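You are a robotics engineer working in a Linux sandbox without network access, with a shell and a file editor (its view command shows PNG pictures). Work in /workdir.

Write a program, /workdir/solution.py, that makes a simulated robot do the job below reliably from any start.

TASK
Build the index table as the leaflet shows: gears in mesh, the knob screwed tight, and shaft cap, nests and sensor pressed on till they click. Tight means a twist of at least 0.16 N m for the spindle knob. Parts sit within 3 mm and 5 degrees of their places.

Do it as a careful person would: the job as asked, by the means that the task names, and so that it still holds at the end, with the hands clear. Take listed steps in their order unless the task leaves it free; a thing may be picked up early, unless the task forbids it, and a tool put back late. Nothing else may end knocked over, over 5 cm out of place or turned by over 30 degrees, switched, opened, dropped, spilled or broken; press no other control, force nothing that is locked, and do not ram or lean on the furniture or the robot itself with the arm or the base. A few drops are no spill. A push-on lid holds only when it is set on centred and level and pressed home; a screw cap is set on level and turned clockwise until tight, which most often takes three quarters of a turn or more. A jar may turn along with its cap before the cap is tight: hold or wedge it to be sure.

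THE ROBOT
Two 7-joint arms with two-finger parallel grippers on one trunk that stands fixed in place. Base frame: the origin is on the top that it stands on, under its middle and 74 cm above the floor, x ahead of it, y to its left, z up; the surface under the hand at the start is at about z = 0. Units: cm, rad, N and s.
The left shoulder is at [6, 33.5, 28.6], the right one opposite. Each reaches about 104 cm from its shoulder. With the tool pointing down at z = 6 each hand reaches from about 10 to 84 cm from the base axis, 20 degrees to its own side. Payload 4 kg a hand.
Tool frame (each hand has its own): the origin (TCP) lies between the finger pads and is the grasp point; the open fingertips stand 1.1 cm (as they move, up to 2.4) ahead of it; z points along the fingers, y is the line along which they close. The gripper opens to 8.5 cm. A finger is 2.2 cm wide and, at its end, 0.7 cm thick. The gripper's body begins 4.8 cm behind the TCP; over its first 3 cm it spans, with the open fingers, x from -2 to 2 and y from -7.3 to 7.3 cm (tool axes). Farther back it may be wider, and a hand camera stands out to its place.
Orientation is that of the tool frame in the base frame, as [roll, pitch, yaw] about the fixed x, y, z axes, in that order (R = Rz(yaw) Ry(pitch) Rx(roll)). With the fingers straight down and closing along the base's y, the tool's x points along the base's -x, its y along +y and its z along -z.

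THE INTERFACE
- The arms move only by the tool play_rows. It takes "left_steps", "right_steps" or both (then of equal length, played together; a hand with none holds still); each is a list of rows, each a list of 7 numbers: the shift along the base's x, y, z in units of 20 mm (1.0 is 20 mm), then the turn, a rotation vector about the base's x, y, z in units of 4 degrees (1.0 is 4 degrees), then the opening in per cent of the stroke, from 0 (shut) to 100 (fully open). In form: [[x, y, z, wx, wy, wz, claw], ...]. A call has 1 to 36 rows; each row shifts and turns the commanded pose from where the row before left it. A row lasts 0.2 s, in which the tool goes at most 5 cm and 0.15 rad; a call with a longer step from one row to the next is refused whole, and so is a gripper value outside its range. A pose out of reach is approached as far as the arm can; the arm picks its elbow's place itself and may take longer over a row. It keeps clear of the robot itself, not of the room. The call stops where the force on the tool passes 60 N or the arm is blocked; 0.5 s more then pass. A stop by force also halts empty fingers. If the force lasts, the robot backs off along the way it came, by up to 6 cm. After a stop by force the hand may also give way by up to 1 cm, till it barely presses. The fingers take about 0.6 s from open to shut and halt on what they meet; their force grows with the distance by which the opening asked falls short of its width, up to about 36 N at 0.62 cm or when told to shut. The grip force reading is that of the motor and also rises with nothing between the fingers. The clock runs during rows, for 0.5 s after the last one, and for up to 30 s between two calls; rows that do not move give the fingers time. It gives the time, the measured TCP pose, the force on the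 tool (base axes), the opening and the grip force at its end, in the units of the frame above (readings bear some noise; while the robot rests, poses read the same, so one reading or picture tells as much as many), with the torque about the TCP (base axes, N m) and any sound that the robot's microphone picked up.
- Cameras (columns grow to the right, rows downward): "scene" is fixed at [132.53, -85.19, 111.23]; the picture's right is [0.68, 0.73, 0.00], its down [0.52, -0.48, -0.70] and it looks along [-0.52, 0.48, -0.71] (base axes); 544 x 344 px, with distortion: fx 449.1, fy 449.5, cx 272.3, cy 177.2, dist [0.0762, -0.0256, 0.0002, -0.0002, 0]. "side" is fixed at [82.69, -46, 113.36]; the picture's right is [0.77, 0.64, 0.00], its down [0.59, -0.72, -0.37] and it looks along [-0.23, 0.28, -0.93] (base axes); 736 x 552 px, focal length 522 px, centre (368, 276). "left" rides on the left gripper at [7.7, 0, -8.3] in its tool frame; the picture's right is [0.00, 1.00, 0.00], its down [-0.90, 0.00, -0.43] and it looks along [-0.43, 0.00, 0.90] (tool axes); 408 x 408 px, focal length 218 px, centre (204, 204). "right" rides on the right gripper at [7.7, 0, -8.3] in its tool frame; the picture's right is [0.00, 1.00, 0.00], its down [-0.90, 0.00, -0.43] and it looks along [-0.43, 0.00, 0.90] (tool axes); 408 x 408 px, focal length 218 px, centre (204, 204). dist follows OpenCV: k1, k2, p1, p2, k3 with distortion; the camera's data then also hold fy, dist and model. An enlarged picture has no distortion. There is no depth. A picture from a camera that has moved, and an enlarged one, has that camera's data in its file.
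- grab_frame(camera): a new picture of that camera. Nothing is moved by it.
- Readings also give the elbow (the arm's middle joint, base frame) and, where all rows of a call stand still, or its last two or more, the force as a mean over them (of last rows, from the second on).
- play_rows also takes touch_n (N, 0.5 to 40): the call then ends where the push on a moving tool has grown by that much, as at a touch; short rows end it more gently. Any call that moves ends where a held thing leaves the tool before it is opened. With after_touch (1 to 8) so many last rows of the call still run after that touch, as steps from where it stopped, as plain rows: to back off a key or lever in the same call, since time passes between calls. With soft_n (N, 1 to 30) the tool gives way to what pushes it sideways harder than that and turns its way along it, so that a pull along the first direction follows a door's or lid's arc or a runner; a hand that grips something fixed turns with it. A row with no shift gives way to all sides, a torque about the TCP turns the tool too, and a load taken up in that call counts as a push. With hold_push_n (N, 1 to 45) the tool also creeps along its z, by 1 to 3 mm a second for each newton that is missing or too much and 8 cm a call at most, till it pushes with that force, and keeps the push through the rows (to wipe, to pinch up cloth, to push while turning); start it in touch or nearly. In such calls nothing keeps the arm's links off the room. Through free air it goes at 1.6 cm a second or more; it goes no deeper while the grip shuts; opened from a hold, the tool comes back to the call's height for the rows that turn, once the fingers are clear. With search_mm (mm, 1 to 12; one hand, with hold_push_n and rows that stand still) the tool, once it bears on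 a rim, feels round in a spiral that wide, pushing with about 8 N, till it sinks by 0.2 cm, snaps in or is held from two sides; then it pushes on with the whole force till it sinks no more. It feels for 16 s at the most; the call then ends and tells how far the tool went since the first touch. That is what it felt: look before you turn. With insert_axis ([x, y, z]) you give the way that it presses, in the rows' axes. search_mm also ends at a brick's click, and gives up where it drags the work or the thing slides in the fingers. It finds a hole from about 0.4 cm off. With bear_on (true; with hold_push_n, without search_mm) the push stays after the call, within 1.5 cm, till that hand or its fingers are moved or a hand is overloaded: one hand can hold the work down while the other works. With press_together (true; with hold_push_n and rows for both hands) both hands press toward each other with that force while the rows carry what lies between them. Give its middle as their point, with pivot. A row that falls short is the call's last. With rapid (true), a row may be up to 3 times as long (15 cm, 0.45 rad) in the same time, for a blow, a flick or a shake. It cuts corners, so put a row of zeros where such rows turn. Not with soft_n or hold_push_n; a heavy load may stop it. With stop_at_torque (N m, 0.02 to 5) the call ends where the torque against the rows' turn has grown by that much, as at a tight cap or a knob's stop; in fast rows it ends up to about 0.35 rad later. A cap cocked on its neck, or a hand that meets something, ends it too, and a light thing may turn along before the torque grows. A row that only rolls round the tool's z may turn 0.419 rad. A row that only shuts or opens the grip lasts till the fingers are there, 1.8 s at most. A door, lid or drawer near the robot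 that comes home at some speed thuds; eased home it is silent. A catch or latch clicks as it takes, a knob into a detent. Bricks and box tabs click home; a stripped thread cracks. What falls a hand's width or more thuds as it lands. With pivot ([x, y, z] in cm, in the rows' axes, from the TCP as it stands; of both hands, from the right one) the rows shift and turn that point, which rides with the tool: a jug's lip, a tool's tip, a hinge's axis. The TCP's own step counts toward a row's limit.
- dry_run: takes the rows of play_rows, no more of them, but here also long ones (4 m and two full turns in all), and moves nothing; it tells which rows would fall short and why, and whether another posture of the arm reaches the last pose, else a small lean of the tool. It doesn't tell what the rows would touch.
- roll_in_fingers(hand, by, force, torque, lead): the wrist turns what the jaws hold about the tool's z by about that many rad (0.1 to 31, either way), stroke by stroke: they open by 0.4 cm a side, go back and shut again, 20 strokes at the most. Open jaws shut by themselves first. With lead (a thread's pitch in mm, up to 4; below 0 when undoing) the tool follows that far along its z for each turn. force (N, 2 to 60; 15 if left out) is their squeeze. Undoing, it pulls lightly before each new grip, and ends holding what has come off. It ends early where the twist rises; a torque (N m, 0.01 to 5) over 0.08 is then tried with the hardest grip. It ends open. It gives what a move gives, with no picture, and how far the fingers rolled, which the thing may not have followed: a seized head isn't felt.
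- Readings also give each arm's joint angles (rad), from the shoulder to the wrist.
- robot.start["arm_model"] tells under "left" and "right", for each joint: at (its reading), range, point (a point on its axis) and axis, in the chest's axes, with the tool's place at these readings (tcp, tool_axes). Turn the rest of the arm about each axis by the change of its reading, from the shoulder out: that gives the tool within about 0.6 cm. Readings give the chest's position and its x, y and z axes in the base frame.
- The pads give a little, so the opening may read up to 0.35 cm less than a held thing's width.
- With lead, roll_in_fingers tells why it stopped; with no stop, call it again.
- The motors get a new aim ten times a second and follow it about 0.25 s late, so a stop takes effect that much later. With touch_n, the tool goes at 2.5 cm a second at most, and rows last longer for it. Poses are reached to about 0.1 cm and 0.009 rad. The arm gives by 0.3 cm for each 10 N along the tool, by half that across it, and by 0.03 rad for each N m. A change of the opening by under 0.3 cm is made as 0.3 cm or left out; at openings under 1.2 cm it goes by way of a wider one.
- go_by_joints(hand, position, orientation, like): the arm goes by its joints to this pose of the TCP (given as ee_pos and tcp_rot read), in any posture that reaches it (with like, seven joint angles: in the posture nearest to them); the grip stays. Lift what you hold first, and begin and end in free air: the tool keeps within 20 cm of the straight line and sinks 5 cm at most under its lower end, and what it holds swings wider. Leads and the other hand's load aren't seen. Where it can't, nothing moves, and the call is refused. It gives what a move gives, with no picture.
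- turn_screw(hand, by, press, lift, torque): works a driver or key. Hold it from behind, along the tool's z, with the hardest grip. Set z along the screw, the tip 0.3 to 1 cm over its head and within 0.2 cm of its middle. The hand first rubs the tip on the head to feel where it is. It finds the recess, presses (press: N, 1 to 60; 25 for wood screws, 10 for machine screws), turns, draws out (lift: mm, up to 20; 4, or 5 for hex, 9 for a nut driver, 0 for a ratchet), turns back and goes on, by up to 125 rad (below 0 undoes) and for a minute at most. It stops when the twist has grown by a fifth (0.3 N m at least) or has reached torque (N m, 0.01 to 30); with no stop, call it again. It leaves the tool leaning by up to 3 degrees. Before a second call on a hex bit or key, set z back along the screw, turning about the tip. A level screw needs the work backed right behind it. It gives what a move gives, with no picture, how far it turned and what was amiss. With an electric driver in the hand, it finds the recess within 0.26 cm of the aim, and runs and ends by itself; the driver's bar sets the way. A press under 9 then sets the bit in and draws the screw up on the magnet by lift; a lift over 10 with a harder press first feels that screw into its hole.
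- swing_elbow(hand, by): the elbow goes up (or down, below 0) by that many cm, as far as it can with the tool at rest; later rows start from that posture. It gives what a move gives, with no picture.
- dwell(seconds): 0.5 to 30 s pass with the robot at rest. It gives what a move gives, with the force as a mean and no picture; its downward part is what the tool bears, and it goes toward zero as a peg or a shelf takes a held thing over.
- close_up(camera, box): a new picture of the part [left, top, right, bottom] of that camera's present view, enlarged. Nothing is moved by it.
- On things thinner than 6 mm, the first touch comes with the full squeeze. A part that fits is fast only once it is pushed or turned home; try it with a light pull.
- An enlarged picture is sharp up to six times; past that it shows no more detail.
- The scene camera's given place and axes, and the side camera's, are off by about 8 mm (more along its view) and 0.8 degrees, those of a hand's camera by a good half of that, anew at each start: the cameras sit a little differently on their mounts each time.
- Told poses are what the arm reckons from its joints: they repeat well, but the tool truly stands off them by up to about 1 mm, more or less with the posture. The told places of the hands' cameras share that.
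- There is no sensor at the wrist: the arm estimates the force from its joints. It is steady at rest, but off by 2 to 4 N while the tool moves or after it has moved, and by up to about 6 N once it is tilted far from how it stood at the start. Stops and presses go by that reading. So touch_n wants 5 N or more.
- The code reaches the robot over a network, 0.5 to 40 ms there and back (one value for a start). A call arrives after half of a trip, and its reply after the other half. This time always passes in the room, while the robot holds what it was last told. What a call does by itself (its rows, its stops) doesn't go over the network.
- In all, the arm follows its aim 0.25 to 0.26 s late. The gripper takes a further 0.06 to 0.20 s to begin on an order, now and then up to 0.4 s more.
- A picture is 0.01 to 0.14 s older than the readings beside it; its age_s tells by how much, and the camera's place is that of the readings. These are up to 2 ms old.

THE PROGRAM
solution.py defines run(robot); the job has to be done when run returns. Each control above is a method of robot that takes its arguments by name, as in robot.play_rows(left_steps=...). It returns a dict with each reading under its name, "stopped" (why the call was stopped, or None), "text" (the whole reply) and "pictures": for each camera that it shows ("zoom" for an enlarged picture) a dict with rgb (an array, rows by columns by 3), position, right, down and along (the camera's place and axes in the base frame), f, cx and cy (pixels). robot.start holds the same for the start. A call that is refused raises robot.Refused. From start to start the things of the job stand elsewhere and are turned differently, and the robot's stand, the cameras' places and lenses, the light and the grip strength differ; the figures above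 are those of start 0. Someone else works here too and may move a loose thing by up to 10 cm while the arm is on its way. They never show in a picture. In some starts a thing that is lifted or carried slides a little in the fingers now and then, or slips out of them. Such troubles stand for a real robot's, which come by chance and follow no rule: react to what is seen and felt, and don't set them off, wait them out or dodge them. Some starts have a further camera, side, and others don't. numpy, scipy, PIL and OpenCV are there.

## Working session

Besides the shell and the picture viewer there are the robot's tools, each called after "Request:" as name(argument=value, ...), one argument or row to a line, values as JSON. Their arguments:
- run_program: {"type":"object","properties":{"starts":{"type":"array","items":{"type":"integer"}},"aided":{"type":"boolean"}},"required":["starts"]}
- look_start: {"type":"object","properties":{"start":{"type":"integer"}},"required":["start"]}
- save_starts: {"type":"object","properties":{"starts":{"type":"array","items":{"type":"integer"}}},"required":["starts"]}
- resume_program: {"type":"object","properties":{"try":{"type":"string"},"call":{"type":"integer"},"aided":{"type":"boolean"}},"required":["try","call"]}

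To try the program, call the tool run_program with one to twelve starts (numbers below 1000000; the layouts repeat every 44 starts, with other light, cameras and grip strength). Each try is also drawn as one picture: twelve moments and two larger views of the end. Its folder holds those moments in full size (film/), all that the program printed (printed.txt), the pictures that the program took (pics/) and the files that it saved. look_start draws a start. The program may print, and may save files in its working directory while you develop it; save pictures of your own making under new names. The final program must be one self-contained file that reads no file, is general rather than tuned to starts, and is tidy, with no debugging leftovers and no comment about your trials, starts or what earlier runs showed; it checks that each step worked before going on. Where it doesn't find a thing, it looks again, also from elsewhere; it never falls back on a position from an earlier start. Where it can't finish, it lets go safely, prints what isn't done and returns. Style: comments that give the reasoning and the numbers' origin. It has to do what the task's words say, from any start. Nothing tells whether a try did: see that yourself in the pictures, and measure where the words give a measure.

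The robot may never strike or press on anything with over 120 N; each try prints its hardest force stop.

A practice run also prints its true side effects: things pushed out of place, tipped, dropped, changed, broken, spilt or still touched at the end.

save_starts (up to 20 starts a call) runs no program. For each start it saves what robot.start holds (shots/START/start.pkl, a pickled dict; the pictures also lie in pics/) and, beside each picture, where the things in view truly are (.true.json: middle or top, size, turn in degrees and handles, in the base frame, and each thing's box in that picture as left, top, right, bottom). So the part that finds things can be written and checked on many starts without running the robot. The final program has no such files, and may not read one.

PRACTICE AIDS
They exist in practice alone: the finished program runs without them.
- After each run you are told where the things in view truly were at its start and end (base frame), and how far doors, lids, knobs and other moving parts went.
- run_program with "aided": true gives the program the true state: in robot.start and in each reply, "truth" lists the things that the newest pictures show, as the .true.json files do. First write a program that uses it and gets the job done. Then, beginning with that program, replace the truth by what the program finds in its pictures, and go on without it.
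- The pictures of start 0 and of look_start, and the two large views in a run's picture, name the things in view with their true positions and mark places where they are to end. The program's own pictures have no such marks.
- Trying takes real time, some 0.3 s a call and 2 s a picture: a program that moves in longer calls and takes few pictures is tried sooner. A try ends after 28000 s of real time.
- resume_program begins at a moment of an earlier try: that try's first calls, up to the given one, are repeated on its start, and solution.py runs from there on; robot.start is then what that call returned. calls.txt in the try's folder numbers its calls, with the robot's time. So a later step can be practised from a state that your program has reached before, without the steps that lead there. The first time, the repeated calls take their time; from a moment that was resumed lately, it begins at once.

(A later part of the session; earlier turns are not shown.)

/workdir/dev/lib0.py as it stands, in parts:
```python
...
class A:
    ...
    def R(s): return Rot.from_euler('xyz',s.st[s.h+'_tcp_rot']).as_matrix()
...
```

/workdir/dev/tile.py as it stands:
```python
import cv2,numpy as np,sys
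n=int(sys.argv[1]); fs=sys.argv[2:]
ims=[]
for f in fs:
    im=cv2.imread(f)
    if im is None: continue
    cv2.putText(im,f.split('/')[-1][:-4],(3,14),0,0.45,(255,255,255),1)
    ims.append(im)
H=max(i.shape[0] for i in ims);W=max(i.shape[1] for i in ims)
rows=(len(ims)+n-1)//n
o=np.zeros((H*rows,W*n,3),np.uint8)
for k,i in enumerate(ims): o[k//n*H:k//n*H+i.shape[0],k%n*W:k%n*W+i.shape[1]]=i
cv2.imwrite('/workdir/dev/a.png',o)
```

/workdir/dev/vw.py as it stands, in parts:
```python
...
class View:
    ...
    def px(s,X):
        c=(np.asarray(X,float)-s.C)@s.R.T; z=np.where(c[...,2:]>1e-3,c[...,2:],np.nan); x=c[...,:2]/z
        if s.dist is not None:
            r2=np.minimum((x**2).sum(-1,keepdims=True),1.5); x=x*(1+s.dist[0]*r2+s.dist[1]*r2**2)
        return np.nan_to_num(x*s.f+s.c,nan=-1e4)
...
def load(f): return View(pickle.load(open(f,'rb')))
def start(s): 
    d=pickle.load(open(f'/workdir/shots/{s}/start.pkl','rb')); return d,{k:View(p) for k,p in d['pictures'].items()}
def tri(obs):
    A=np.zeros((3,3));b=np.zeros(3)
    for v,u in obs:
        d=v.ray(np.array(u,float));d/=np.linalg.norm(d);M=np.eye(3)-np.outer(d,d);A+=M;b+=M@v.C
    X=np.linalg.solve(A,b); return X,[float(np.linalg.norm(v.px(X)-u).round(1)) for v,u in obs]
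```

View /workdir/dev/a.png

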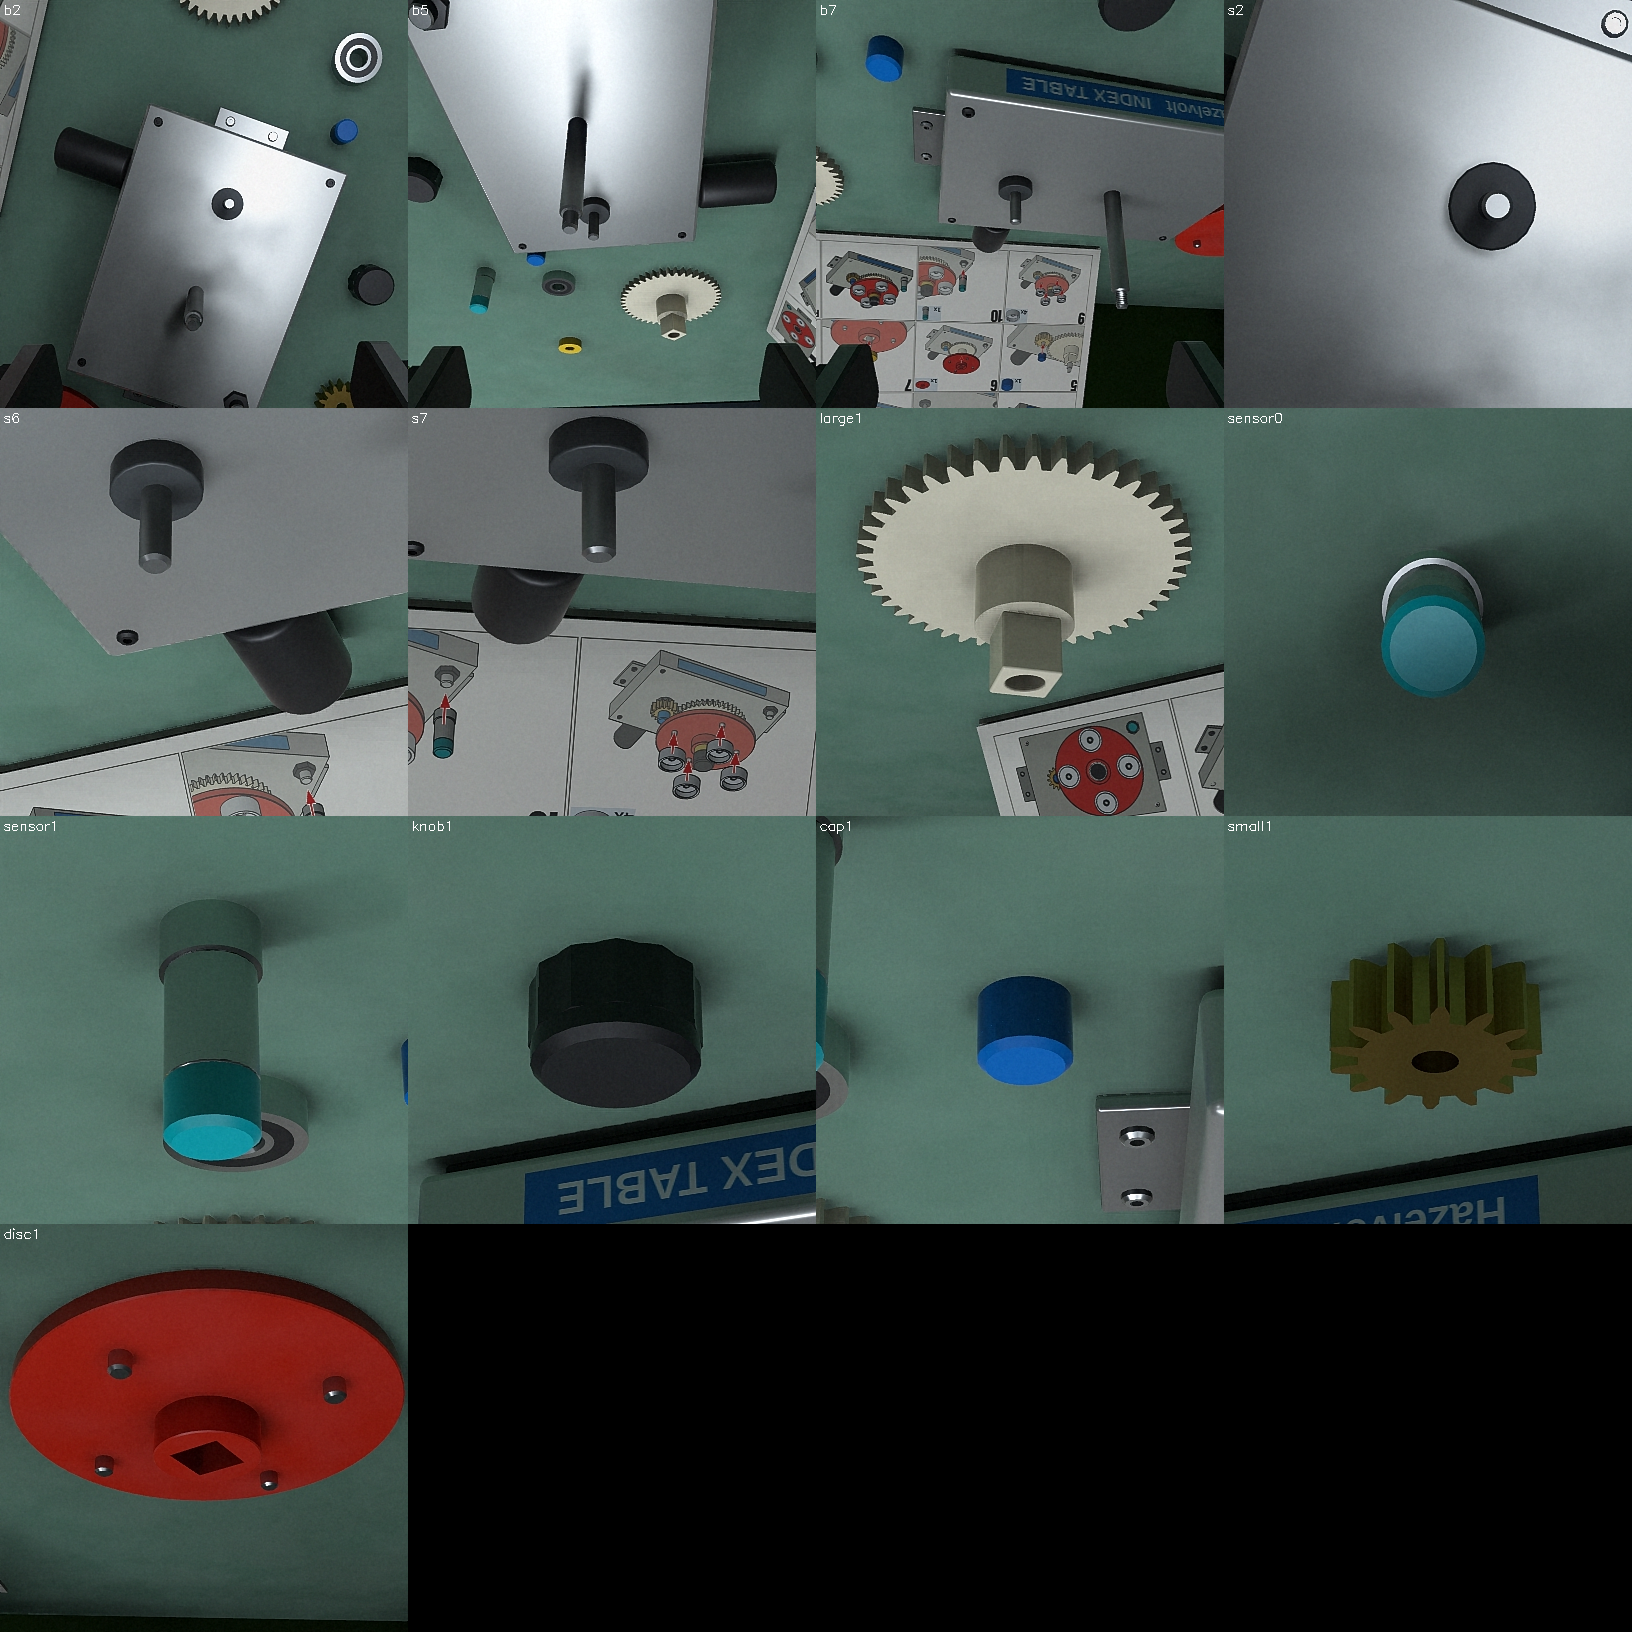

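```bash
cd /workdir; d=runs/006_start4; python3 dev/tile.py 4 $d/{trunk0,trunk2,f100,f50,f20,f0,fz20,fz0}.png; cp dev/a.png dev/b.png; python3 - <<'E'
import sys; sys.path.insert(0,'dev')
from vw import *
ims=[]
for c in ['scene','side']:
    v=load(f'runs/006_start4/hand_{c}.pkl'); im=v.rgb[:,:,::-1].copy(); im=(255*(im/255.)**0.6).astype(np.uint8); p=v.P['tcp'];R=v.P['R']
    for z in range(-30,5,5):
        for a,b in [([0,0,z],[10,0,z]),([0,-5,z],[0,5,z])]:
            u=v.px(np.array([a,b])@R.T+p).astype(int); cv2.line(im,tuple(u[0]),tuple(u[1]),(0,255,255),1)
    ims.append(cv2.resize(im,None,fx=552/im.shape[0],fy=552/im.shape[0]))
o=np.hstack(ims); b=cv2.imread('dev/b.png'); b=(255*(b/255.)**0.6).astype(np.uint8); o=cv2.copyMakeBorder(o,0,0,0,b.shape[1]-o.shape[1],0)
cv2.imwrite('dev/a.png',np.vstack([b,o]))
E
```

```text
(no output)
```

View /workdir/dev/a.png

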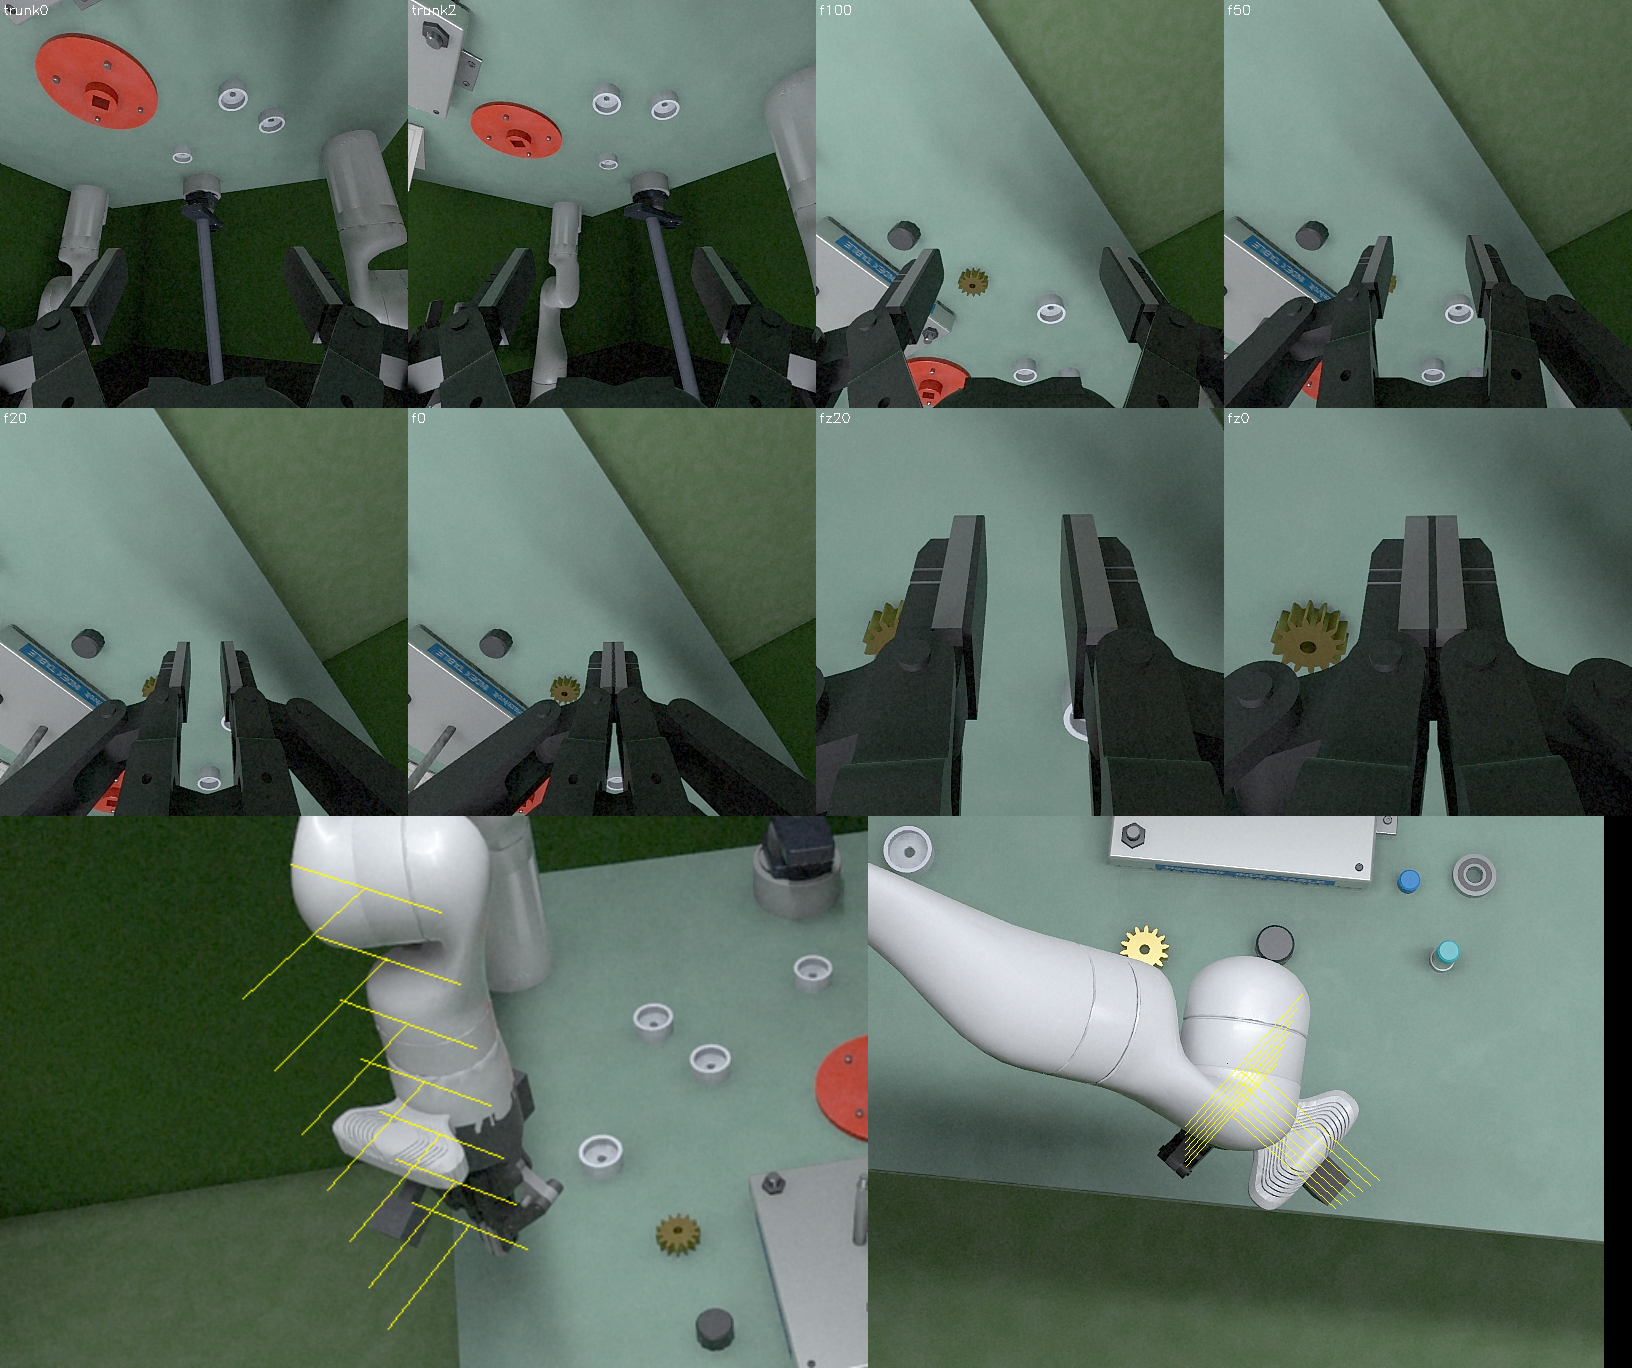

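```bash
cd /workdir; cat > dev/geo.py <<'E'
import sys; sys.path.insert(0,'/workdir/dev')
from vw import *
from scipy.spatial.transform import Rotation as Rot
from scipy.optimize import least_squares
from scipy.ndimage import map_coordinates
np.set_printoptions(precision=3,suppress=True,linewidth=160)
def ring(c,r,z,n=40,a0=0,a1=2*np.pi):
    a=np.linspace(a0,a1,n,endpoint=False); return np.c_[c[0]+r*np.cos(a),c[1]+r*np.sin(a),np.full(n,z)],np.c_[-np.sin(a),np.cos(a),np.zeros(n)]
def seg(a,b,n=20):
    a=np.array(a,float);b=np.array(b,float);t=(np.arange(n)+.5)[:,None]/n*.9+.05; return a+t*(b-a),np.tile((b-a)/np.linalg.norm(b-a),(n,1))
def poly(P,z,n=10): 
    return cat([seg([*P[i],z],[*P[(i+1)%len(P)],z],n) for i in range(len(P))])
def cat(L): return np.vstack([l[0] for l in L]),np.vstack([l[1] for l in L])
def place(m,x,y,a,z=0):
    R=Rot.from_euler('z',a).as_matrix(); return m[0]@R.T+[x,y,z],m[1]@R.T
def sides(c,r,z0,z1,C,n=10):
    d=np.array(C[:2])-c[:2]; L=np.linalg.norm(d); a=np.arctan2(d[1],d[0]); h=np.arccos(min(r/L,1))
    return cat([seg([c[0]+r*np.cos(a+s*h),c[1]+r*np.sin(a+s*h),z0],[c[0]+r*np.cos(a+s*h),c[1]+r*np.sin(a+s*h),z1],n) for s in (1,-1)])
def corrected(v,e):
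    if not hasattr(v,'C0'): v.C0=v.C.copy(); v.R0=v.R.copy()
    v.C=v.C0+v.R0.T@e[:3]; v.R=Rot.from_rotvec(e[3:]).as_matrix().T@v.R0; return v
def edges(v,X,T,reach):
    if not hasattr(v,'img'): v.img=cv2.GaussianBlur(v.rgb.astype(np.float32),(0,0),0.9)
    u=v.px(X); t=v.px(X+0.01*T)-u; t/=np.linalg.norm(t,axis=1,keepdims=True)+1e-9; n=np.c_[t[:,1],-t[:,0]]
    s=np.arange(-reach-1,reach+1.01,0.5)
    pr=0
    for k in (-1.5,0,1.5):
        g=(u[:,None]+s[None,:,None]*n[:,None]+k*t[:,None]).astype(np.float32); pr=pr+cv2.remap(v.img,g[...,0],g[...,1],cv2.INTER_CUBIC)/3
    d=np.linalg.norm(pr[:,2:]-pr[:,:-2],axis=2); s=s[1:-1]
    pk=(d[:,1:-1]>=d[:,2:])&(d[:,1:-1]>d[:,:-2]); sc=pk*np.sqrt(d[:,1:-1])*np.exp(-.7*(s[1:-1]/reach)**2); i=sc.argmax(1)+1; r=np.arange(len(u))
    a,b,c=d[r,i-1],d[r,i],d[r,i+1]; off=s[i]+0.25*(a-c)/np.minimum(a-2*b+c,-1e-6)
    H,W=v.rgb.shape[:2]; ok=(u>reach+2).all(1)&(u[:,0]<W-reach-3)&(u[:,1]<H-reach-3)&(sc.max(1)>0)&(b>2.5)
    return u+np.where(ok,off,0)[:,None]*n,n,ok
def fit(views,model,x0,free,reaches=(8,5,3,2,2),prior={}):
    x=dict(x0)
    for reach in reaches:
        obs=[edges(v,*model(x,v),reach) for v in views]
        def res(y):
            z=dict(x);z.update(zip(free,y)); out=[]
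            for v,(u,n,ok) in zip(views,obs):
                X=model(z,v)[0]; out.append((((v.px(X)-u)*n).sum(1))[ok])
            return np.concatenate(out+[[(z[k]-x0[k])/prior.get(k,3.) for k in free]])
        r=least_squares(res,[x[k] for k in free],loss='cauchy',f_scale=reach/4); x.update(zip(free,r.x))
    print('rms',np.median(np.abs(r.fun)),len(r.fun),{k:round(float(x[k]),4) for k in free}); return x
def draw(views,model,x,f='/workdir/dev/a.png',n=4,k=1):
    ims=[]
    for v in views:
        im=cv2.resize((255*(v.rgb[:,:,::-1]/255.)**.7).astype(np.uint8),None,fx=k,fy=k); X=model(x,v)[0]
        for u in (v.px(X)+.5)*k-.5:
            if np.abs(u).max()<5000: cv2.circle(im,(int(u[0]*16),int(u[1]*16)),8,(255,0,255),-1,cv2.LINE_AA,4)
        ims.append(im)
    while len(ims)%n: ims.append(ims[0]*0)
    cv2.imwrite(f,np.vstack([np.hstack(ims[i:i+n]) for i in range(0,len(ims),n)]))
E
cat > dev/g1.py <<'E'
from geo import *
d='/workdir/runs/005_start0/'
z0,z2,z5=[load(d+f'bz{k}.pkl') for k in (0,2,5)]
s0,s2,s5,s6=[load(d+f'bs{k}.pkl') for k in (0,2,5,6)]
O=[[(z0,(93,65)),(z2,(315,70)),(z5,(92,274))],[(z0,(344,67)),(z2,(324,281)),(z5,(72,53))],[(z0,(123,330)),(z5,(360,277))],[(z0,(118,99)),(z2,(291,106)),(z5,(109,262))],[(z0,(213,307)),(z2,(81,236)),(z5,(334,195))],[(s0,(237,352)),(s2,(83,300)),(s5,(317,210)),(s6,(247,137))],[(z0,(325,85)),(z2,(311,272)),(z5,(86,72))],[(z0,(133,322)),(z2,(8,134)),(z5,(350,267))],[(z0,(289,324)),(z5,(401,77))]]
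def res(e):
    for v in (z0,z2,z5,s0,s2,s5,s6): corrected(v,e)
    return np.concatenate([v.px(tri(o)[0])-u for o in O for v,u in o]+[e[:3]/.5,e[3:]/.008])
r=least_squares(res,np.zeros(6)); print(r.x,np.abs(r.fun).mean()); P=np.array([tri(o)[0] for o in O]); print(P)
a=np.arctan2(*(P[4]-P[5])[1::-1]); print(a,(P-[*P[5,:2],0])@Rot.from_euler('z',a).as_matrix())
E
cd dev; python3 g1.py
```

```text
[ 0.326  0.346  0.046 -0.004 -0.008 -0.004] 0.547209475848017
[[ 43.689 -13.655   3.098]
 [ 43.86    1.731   2.918]
 [ 65.075 -14.001   2.844]
 [ 45.457 -11.961   4.332]
 [ 60.142  -6.184   5.839]
 [ 52.931  -6.138  11.522]
 [ 44.804   0.651   3.153]
 [ 63.975 -12.963   3.091]
 [ 64.101   0.4     3.051]]
-0.006445873077290114 [[-9.193 -7.577  3.098]
 [-9.121  7.81   2.918]
 [12.195 -7.785  2.844]
 [-7.436 -5.872  4.332]
 [ 7.211 -0.     5.839]
 [ 0.     0.    11.522]
 [-8.17   6.736  3.153]
 [11.088 -6.754  3.091]
 [11.128  6.61   3.051]]
```

```bash
cd /workdir/dev; cat > g2.py <<'E'
from geo import *
d='/workdir/runs/005_start0/'
V=[load(d+f'bz{k}.pkl') for k in range(7)]+[load(d+f'bs{k}.pkl') for k in (0,1,2,4,5,6)]
x0=dict(e0=.326,e1=.346,e2=.046,e3=-.004,e4=-.008,e5=-.004,x=52.93,y=-6.14,a=-.0064,z=2.95,xa=-9.16,xb=12.2,w=7.72,sx=-8.15,sx2=11.1,sy=6.7,sr=.36,sz=3.08,
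 shx=7.21,bossr=1.15,bossz=3.6,shr=.3,shz=5.84,stx=-7.44,sty=-5.87,str=.4,stz=4.33,nutr=1.05,nutz=3.5,nuta=0.,spr=.3,spz=11.52,r12=.57,z12=10.2,
 bx=46.6,by=6.5,br=1.8,nx=48.4,ny=-22.4,nr=2.0)
def base(x,v):
    C=Rot.from_euler('z',-x['a']).apply(v.C-[x['x'],x['y'],0])
    L=[poly([(x['xa'],-x['w']),(x['xb'],-x['w']),(x['xb'],x['w']),(x['xa'],x['w'])],x['z'],25)]
    L+=[ring(c,x['sr'],x['sz'],12) for c in [(x['sx'],x['sy']),(x['sx2'],x['sy']),(x['sx2'],-x['sy'])]]
    b=np.arctan2(-C[1],x['shx']-C[0])
    L+=[ring((x['shx'],0),x['bossr'],x['bossz'],16,b-1.5,b+1.5),ring((x['shx'],0),x['bossr'],x['z'],16,b+1.65,b+4.6),ring((x['shx'],0),x['shr'],x['shz'],16),ring((x['stx'],x['sty']),x['str'],x['stz'],16),ring((0,0),x['spr'],x['spz'],16)]
    h=x['nuta']+np.arange(6)*np.pi/3
    L+=[poly(np.c_[x['stx']+x['nutr']*np.cos(h),x['sty']+x['nutr']*np.sin(h)],x['nutz'],4),sides(np.zeros(2),x['r12'],x['z'],x['z12'],C,20),ring((0,0),x['r12'],x['z12'],20)]
    return place(cat(L),x['x'],x['y'],x['a'])
def model(x,v):
    corrected(v,np.array([x[f'e{k}'] for k in range(6)]))
    return cat([base(x,v),ring((x['bx'],x['by']),x['br'],1.0,30),ring((x['nx'],x['ny']),x['nr'],1.8,30)])
if __name__=='__main__':
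    V+=[load(d+'bearing_z.pkl'),load(d+'nest_z.pkl')]
    x=fit(V,model,x0,list(x0),(6,4,3,2,2,2),prior=dict(e0=.5,e1=.5,e2=.5,e3=.01,e4=.01,e5=.01))
    pickle.dump(x,open('x005.pkl','wb'))
    draw([V[i] for i in (0,2,5,9,11,12)],model,x,n=3,k=1.35)
E
python3 g2.py
```

```text
rms 0.31765871263605777 2950 {'e0': 0.1867, 'e1': 0.3194, 'e2': -0.1488, 'e3': -0.0042, 'e4': 0.0002, 'e5': -0.0106, 'x': 52.9335, 'y': -6.0937, 'a': -0.0017, 'z': 2.9775, 'xa': -9.2266, 'xb': 12.1721, 'w': 7.7072, 'sx': -8.2813, 'sx2': 11.2453, 'sy': 6.7803, 'sr': 0.337, 'sz': 3.0268, 'shx': 7.2965, 'bossr': 1.164, 'bossz': 3.7032, 'shr': 0.3158, 'shz': 6.0259, 'stx': -7.4853, 'sty': -5.9777, 'str': 0.4858, 'stz': 4.4988, 'nutr': 1.1498, 'nutz': 3.2848, 'nuta': -0.4637, 'spr': 0.2983, 'spz': 11.5778, 'r12': 0.5919, 'z12': 10.3705, 'bx': 46.5844, 'by': 6.4114, 'br': 1.7928, 'nx': 48.3048, 'ny': -22.511, 'nr': 1.9932}
```

View /workdir/dev/a.png

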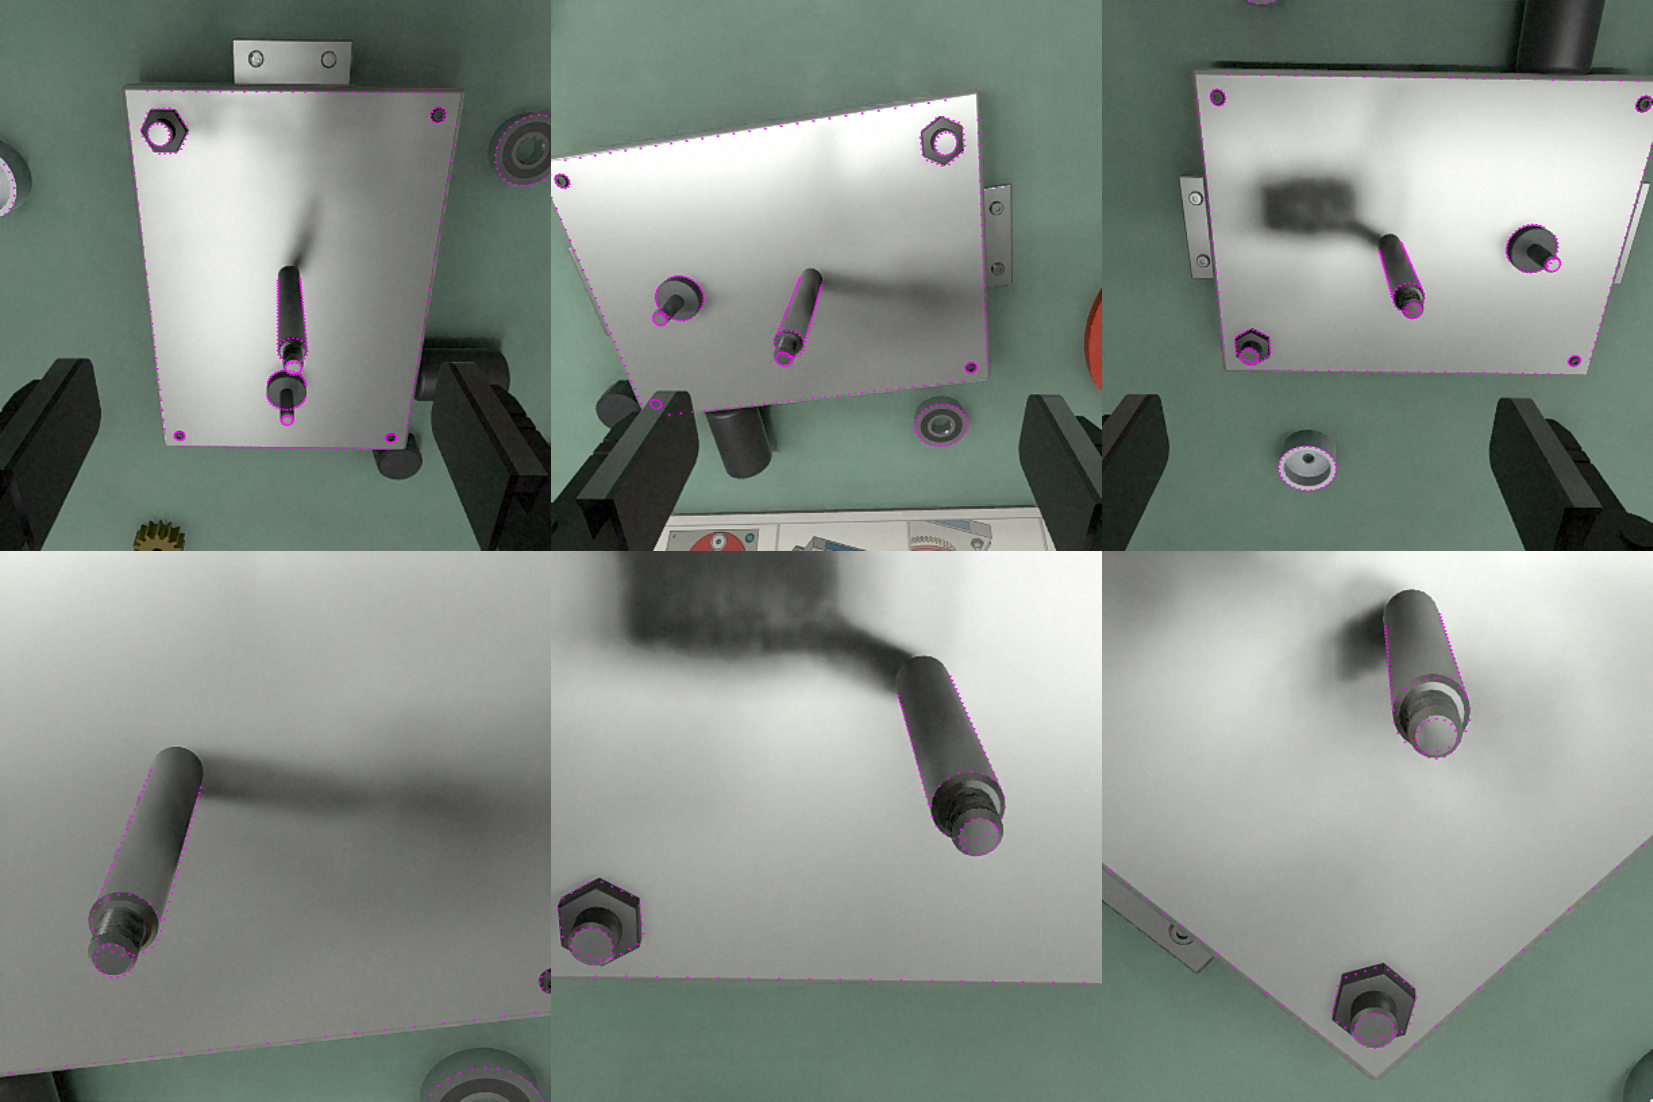

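```bash
cd /workdir/dev; cat > g3.py <<'E'
from g2 import *
d='/workdir/runs/006_start4/'
V=[load(d+f'b{k}.pkl') for k in (1,2,3,5,6,7)]
b2,b5,b7=V[1],V[3],V[5]
# screws by hand
S={(11.25,6.78):[(b2,(158,121)),(b5,(274,235)),(b7,(135,220))],(11.25,-6.78):[(b2,(330,183)),(b5,(114,246)),(b7,(153,111))],(-8.28,6.78):[(b2,(81,362)),(b7,(346,238))]}
def res(y):
    for v in V: corrected(v,y[:6])
    return np.concatenate([v.px(Rot.from_euler('z',y[8]).apply([*k,3.05])+[y[6],y[7],0])-u for k,o in S.items() for v,u in o]+[y[:3]/.5,y[3:6]/.008])
r=least_squares(res,[0,0,0,0,0,0,54,-4,0]); print(r.x,np.abs(r.fun).mean())
x=pickle.load(open('x005.pkl','rb')); x.update({f'e{k}':r.x[k] for k in range(6)},x=r.x[6],y=r.x[7],a=r.x[8],nuta=np.pi/6,nutz=3.5,bx=74.2,by=-12,nx=36.8,ny=-26.7)
E=[f'e{k}' for k in range(6)]
x=fit(V,model,x,E+['x','y','a'],(5,3,2,2))
V+=[load(d+f's{k}.pkl') for k in (1,2,3,5,6,7)]
x=fit(V,model,x,[k for k in x if k not in('nx','ny','nr')],(5,3,2,2,2),prior=dict(e0=.5,e1=.5,e2=.5,e3=.01,e4=.01,e5=.01))
pickle.dump(x,open('x006.pkl','wb'))
e=np.array([x[k] for k in E])
# profiles: resample each oblique view on the vertical plane through the part's axis
ims=[]
T=dict(large1=(78.9,.2,6.2),sensor1=(71.9,-19.4,3),knob1=(58,-19.6,2.5),cap1=(68.7,-13,2),small1=(47.3,-21.1,2.5),disc1=(33.2,2.3,8))
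def circ(v,c,pts):
    return [(v.hit(np.array(u,float),z)[:2]-c).round(2) for u,z in pts]
def stack(name,c,rings,reach=(8,5,3,2,2)):
    vs=[corrected(load(d+n+'.pkl'),e) for n in name]
    x0=dict(x=c[0],y=c[1])
    for i,(r,z,w) in enumerate(rings): x0[f'r{i}']=r; x0[f'z{i}']=z
    def m(x,v):
        b=np.arctan2(v.C[1]-x['y'],v.C[0]-x['x'])
        return cat([ring((x['x'],x['y']),x[f'r{i}'],x[f'z{i}'],40,*((0,2*np.pi) if w=='f' else (b-1.5,b+1.5))) for i,(r,z,w) in enumerate(rings)])
    print(name); xx=fit(vs,m,x0,list(x0),reach); draw(vs[-1:],m,xx,f'/tmp/{name[-1]}.png',1); return xx
stack(['sensor0','sensor1'],(71.9,-19.4),[(.75,4.6,'f'),(.9,4.45,'n'),(.9,3.4,'n'),(1.0,1.0,'n'),(1,0,'n')])
stack(['knob0','knob1'],(58,-19.6),[(1.4,1.9,'f'),(1.55,1.7,'n'),(1.6,0,'n')])
stack(['cap0','cap1'],(68.7,-13),[(.75,1.4,'f'),(.9,1.25,'n'),(.9,0,'n')])
stack(['disc0','disc1'],(33.2,2.3),[(7.45,.8,'f'),(7.45,0,'n'),(1.9,2.3,'f'),(1.9,.8,'n')])
stack(['large1'],(78.9,.2),[(1.55,1.0,'n'),(1.55,3.1,'n'),(.62,5.1,'f')])
stack(['small0','small1'],(47.3,-21.1),[(.42,1.4,'f')])
E
python3 g3.py; python3 tile.py 3 /tmp/{sensor,knob,cap,disc,large,small}1.png
```

```text
[-0.21  -0.151  0.286  0.006  0.002  0.005 53.015 -6.053  0.003] 0.2715204491923698
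rms 0.2971458236080726 1574 {'e0': -0.0296, 'e1': -0.1025, 'e2': 0.2534, 'e3': 0.0074, 'e4': -0.0036, 'e5': 0.0094, 'x': 53.0053, 'y': -6.0401, 'a': 0.001}
rms 0.19347455389791338 2087 {'e0': -0.0036, 'e1': -0.0782, 'e2': 0.0742, 'e3': 0.007, 'e4': -0.0046, 'e5': 0.0119, 'x': 52.9614, 'y': -6.0354, 'a': -0.0021, 'z': 3.0405, 'xa': -9.274, 'xb': 12.2656, 'w': 7.7399, 'sx': -8.3413, 'sx2': 11.3011, 'sy': 6.8145, 'sr': 0.3433, 'sz': 3.0664, 'shx': 7.3075, 'bossr': 1.1842, 'bossz': 3.7779, 'shr': 0.3009, 'shz': 6.0709, 'stx': -7.5152, 'sty': -6.0103, 'str': 0.4979, 'stz': 4.5661, 'nutr': 1.1897, 'nutz': 3.3866, 'nuta': 0.5264, 'spr': 0.2938, 'spz': 11.6393, 'r12': 0.5965, 'z12': 10.4359, 'bx': 74.1174, 'by': -12.0309, 'br': 1.8064}
['sensor0', 'sensor1']
rms 0.17962745945519049 396 {'x': 71.8382, 'y': -19.4374, 'r0': 0.7487, 'z0': 4.6371, 'r1': 0.9004, 'z1': 4.4835, 'r2': 0.8943, 'z2': 3.3794, 'r3': 1.0075, 'z3': 1.0424, 'r4': 0.858, 'z4': -0.0803}
['knob0', 'knob1']
rms 0.40713405746261205 225 {'x': 57.9904, 'y': -19.6747, 'r0': 1.3963, 'z0': 1.9444, 'r1': 1.5945, 'z1': 1.7429, 'r2': 1.5909, 'z2': 0.0401}
['cap0', 'cap1']
rms 0.23437135202030202 243 {'x': 68.6919, 'y': -13.0491, 'r0': 0.7493, 'z0': 1.4247, 'r1': 0.9022, 'z1': 1.2749, 'r2': 0.9037, 'z2': 0.0259}
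['disc0', 'disc1']
rms 0.20389900927432061 306 {'x': 33.1668, 'y': 2.2849, 'r0': 7.4987, 'z0': 0.7689, 'r1': 7.5611, 'z1': 0.132, 'r2': 2.0653, 'z2': 2.2497, 'r3': 2.1063, 'z3': 0.8275}
['large1']
rms 0.10193603924024111 128 {'x': 78.7908, 'y': 0.12, 'r0': 1.6819, 'z0': 0.8641, 'r1': 1.6994, 'z1': 3.0663, 'r2': 0.6513, 'z2': 5.1222}
['small0', 'small1']
rms 0.24494656476692064 84 {'x': 47.2977, 'y': -21.0687, 'r0': 0.442, 'z0': 1.3721}
```

View /workdir/dev/a.png

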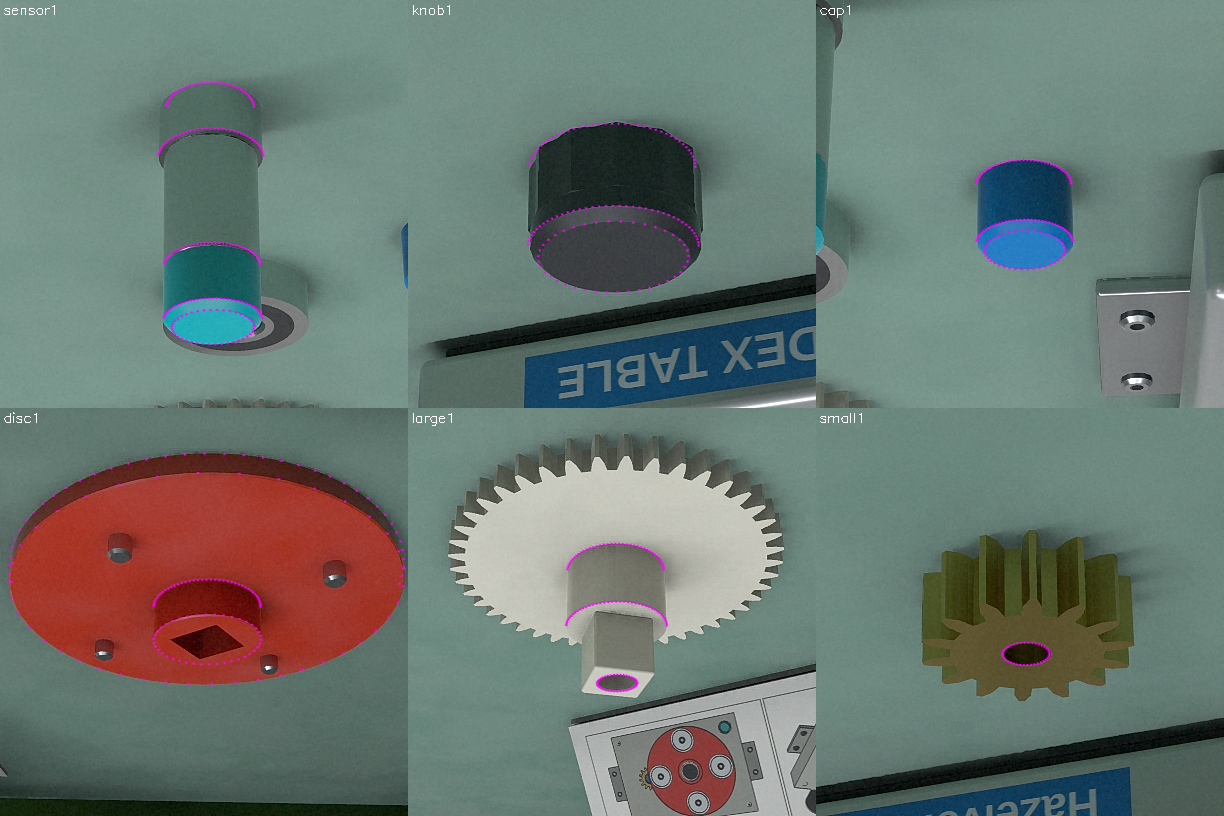

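```bash
cd /workdir/dev; cat > g4.py <<'E'
from g2 import *
E=[f'e{k}' for k in range(6)]
x6=pickle.load(open('x006.pkl','rb')); e6=np.array([x6[k] for k in E]); x5=pickle.load(open('x005.pkl','rb')); e5=np.array([x5[k] for k in E])
L6=lambda n:corrected(load(f'/workdir/runs/006_start4/{n}.pkl'),e6)
L5=lambda n:corrected(load(f'/workdir/runs/005_start0/{n}.pkl'),e5)
def gear(n,rr,rt,wr,wp,wt,rp,z,k=1):
    L=[]
    for i in range(n):
        for s in (1,-1):
            L+=[place(cat([seg([rr,s*wr,z],[rp,s*wp,z],k),seg([rp,s*wp,z],[rt,s*wt,z],k)]),0,0,i*2*np.pi/n)]
        L+=[place(seg([rt,-wt,z],[rt,wt,z],1),0,0,i*2*np.pi/n)]
    return cat(L)
def sq(h,z): return poly([(h,h),(-h,h),(-h,-h),(h,-h)],z,10)
def ml(x,v): return place(cat([gear(44,5.2,x['rt'],x['wr'],x['wp'],x['wt'],5.5,x['zg']),place(sq(x['h'],x['zt']),0,0,x['da']),ring((0,0),x['rh'],x['zt']),ring((0,0),1.7,3.08,30)]),x['x'],x['y'],x['a'])
v=L6('large1'); x=dict(x=78.79,y=.12,a=np.radians(48),rt=5.75,wr=.22,wp=.18,wt=.08,zg=.9,h=1.0,zt=5.1,rh=.65,da=0)
x=fit([v],ml,x,list(x),(5,3,2,2)); draw([v],ml,x,'/tmp/l.png',1,1.3)
def ms(x,v): return place(cat([gear(14,1.45,x['rt'],x['wr'],x['wp'],x['wt'],1.75,1.4,3),ring((0,0),x['rh'],1.4)]),x['x'],x['y'],x['a'])
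v=[L6('small0'),L6('small1')]; x=dict(x=47.3,y=-21.07,a=np.radians(117),rt=2,wr=.18,wp=.17,wt=.07,rh=.44)
x=fit(v,ms,x,list(x),(8,5,3,2,2)); draw(v[:1],ms,x,'/tmp/s.png',1,1.3)
def md(x,v): return place(cat([ring((0,0),x['r'],x['z'],80),sq(x['h'],2.3),ring((0,0),x['rh'],2.3)]+[ring((x['pr']*np.cos(a),x['pr']*np.sin(a)),x['rp'],x['zp'],12) for a in np.arange(4)*np.pi/2]),x['x'],x['y'],x['a'])
v=[L6('disc0'),L6('disc1')]; x=dict(x=33.17,y=2.28,a=np.radians(130),r=7.5,z=.8,h=1.05,rh=2.07,pr=5.2,rp=.3,zp=1.55)
x=fit(v,md,x,list(x),(8,5,3,2,2)); draw(v[:1],md,x,'/tmp/d.png',1,1.3)
for n,c,R in [('bearing',(46.58,6.41),[(1.8,1),(1.45,1),(.95,1),(.72,1),(.65,.93)]),('nest',(48.3,-22.5),[(2,1.8),(1.7,1.8),(.5,.6),(.43,.53)]),('collar',(65.15,-20.85),[(1.6,1.05),(.73,1.05),(.65,.97)])]:
    v=L5(n+'_z'); x=dict(x=c[0],y=c[1]); 
    for i,(r,z) in enumerate(R): x[f'r{i}']=r; x[f'z{i}']=z
    m=lambda x,v:cat([ring((x['x'],x['y']),x[f'r{i}'],x[f'z{i}']) for i in range(len(R))])
    x=fit([v],m,x,['x','y'],(10,5,3)); x=fit([v],m,x,[k for k in x if k!='z0'],(6,4,3,2)); draw([v],m,x,f'/tmp/{n}.png',1,1.3)
# trunk and bench
t0,t2=L6('trunk0'),L6('trunk2')
print('pole',tri([(t0,(203,220)),(t2,(238,222))]))
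d,V=start(0); print([V['side'].hit(np.array(u,float),0).round(1)-[52.95,-6.05,0] for u in [(100,203),(317,20),(733,287),(497,550),(565,550)]])
E
python3 g4.py; python3 tile.py 3 /tmp/{l,s,d,bearing,nest,collar}.png
```

```text
rms 0.1265751881037708 289 {'x': 78.7814, 'y': 0.0961, 'a': 0.8293, 'rt': 5.6447, 'wr': 0.1027, 'wp': 0.2651, 'wt': 0.2852, 'zg': 0.8865, 'h': 0.9971, 'zt': 5.1291, 'rh': 0.6521, 'da': -0.002}
rms 0.2677436861655019 446 {'x': 47.2973, 'y': -21.0785, 'a': 2.0374, 'rt': 2.0121, 'wr': 0.1758, 'wp': 0.1705, 'wt': 0.0646, 'rh': 0.4415}
rms 0.2651123432944864 407 {'x': 33.1654, 'y': 2.2864, 'a': 2.2594, 'r': 7.4986, 'z': 0.7668, 'h': 1.0457, 'rh': 2.0594, 'pr': 5.3187, 'rp': 0.3003, 'zp': 1.5203}
rms 0.5318053288704058 201 {'x': 46.587, 'y': 6.4118}
rms 0.0748950702164895 208 {'x': 46.5855, 'y': 6.4119, 'r0': 1.7935, 'r1': 1.4362, 'z1': 1.0116, 'r2': 0.9443, 'z2': 1.0123, 'r3': 0.7211, 'z3': 1.0027, 'r4': 0.6637, 'z4': 0.8715}
rms 1.151506322511396 151 {'x': 48.3116, 'y': -22.5154}
rms 0.06844689617434929 166 {'x': 48.305, 'y': -22.5117, 'r0': 1.9922, 'r1': 1.6788, 'z1': 1.7971, 'r2': 0.4316, 'z2': 0.7237, 'r3': 0.4316, 'z3': 0.7237}
rms 0.7511173386130485 122 {'x': 65.0818, 'y': -20.9101}
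rms 0.053661581148640856 127 {'x': 65.0764, 'y': -20.9074, 'r0': 1.5897, 'r1': 0.7204, 'z1': 1.0504, 'r2': 0.6383, 'z2': 0.971}
pole (array([ 4.52 , -2.038, 12.594]), [1.4, 1.4])
[array([-61.75, -33.05,   0.  ]), array([-60.55,  45.95,   0.  ]), array([68.05, 46.05,  0.  ]), array([ 56.95, -33.55,   0.  ]), array([ 67.05, -25.15,   0.  ])]
```

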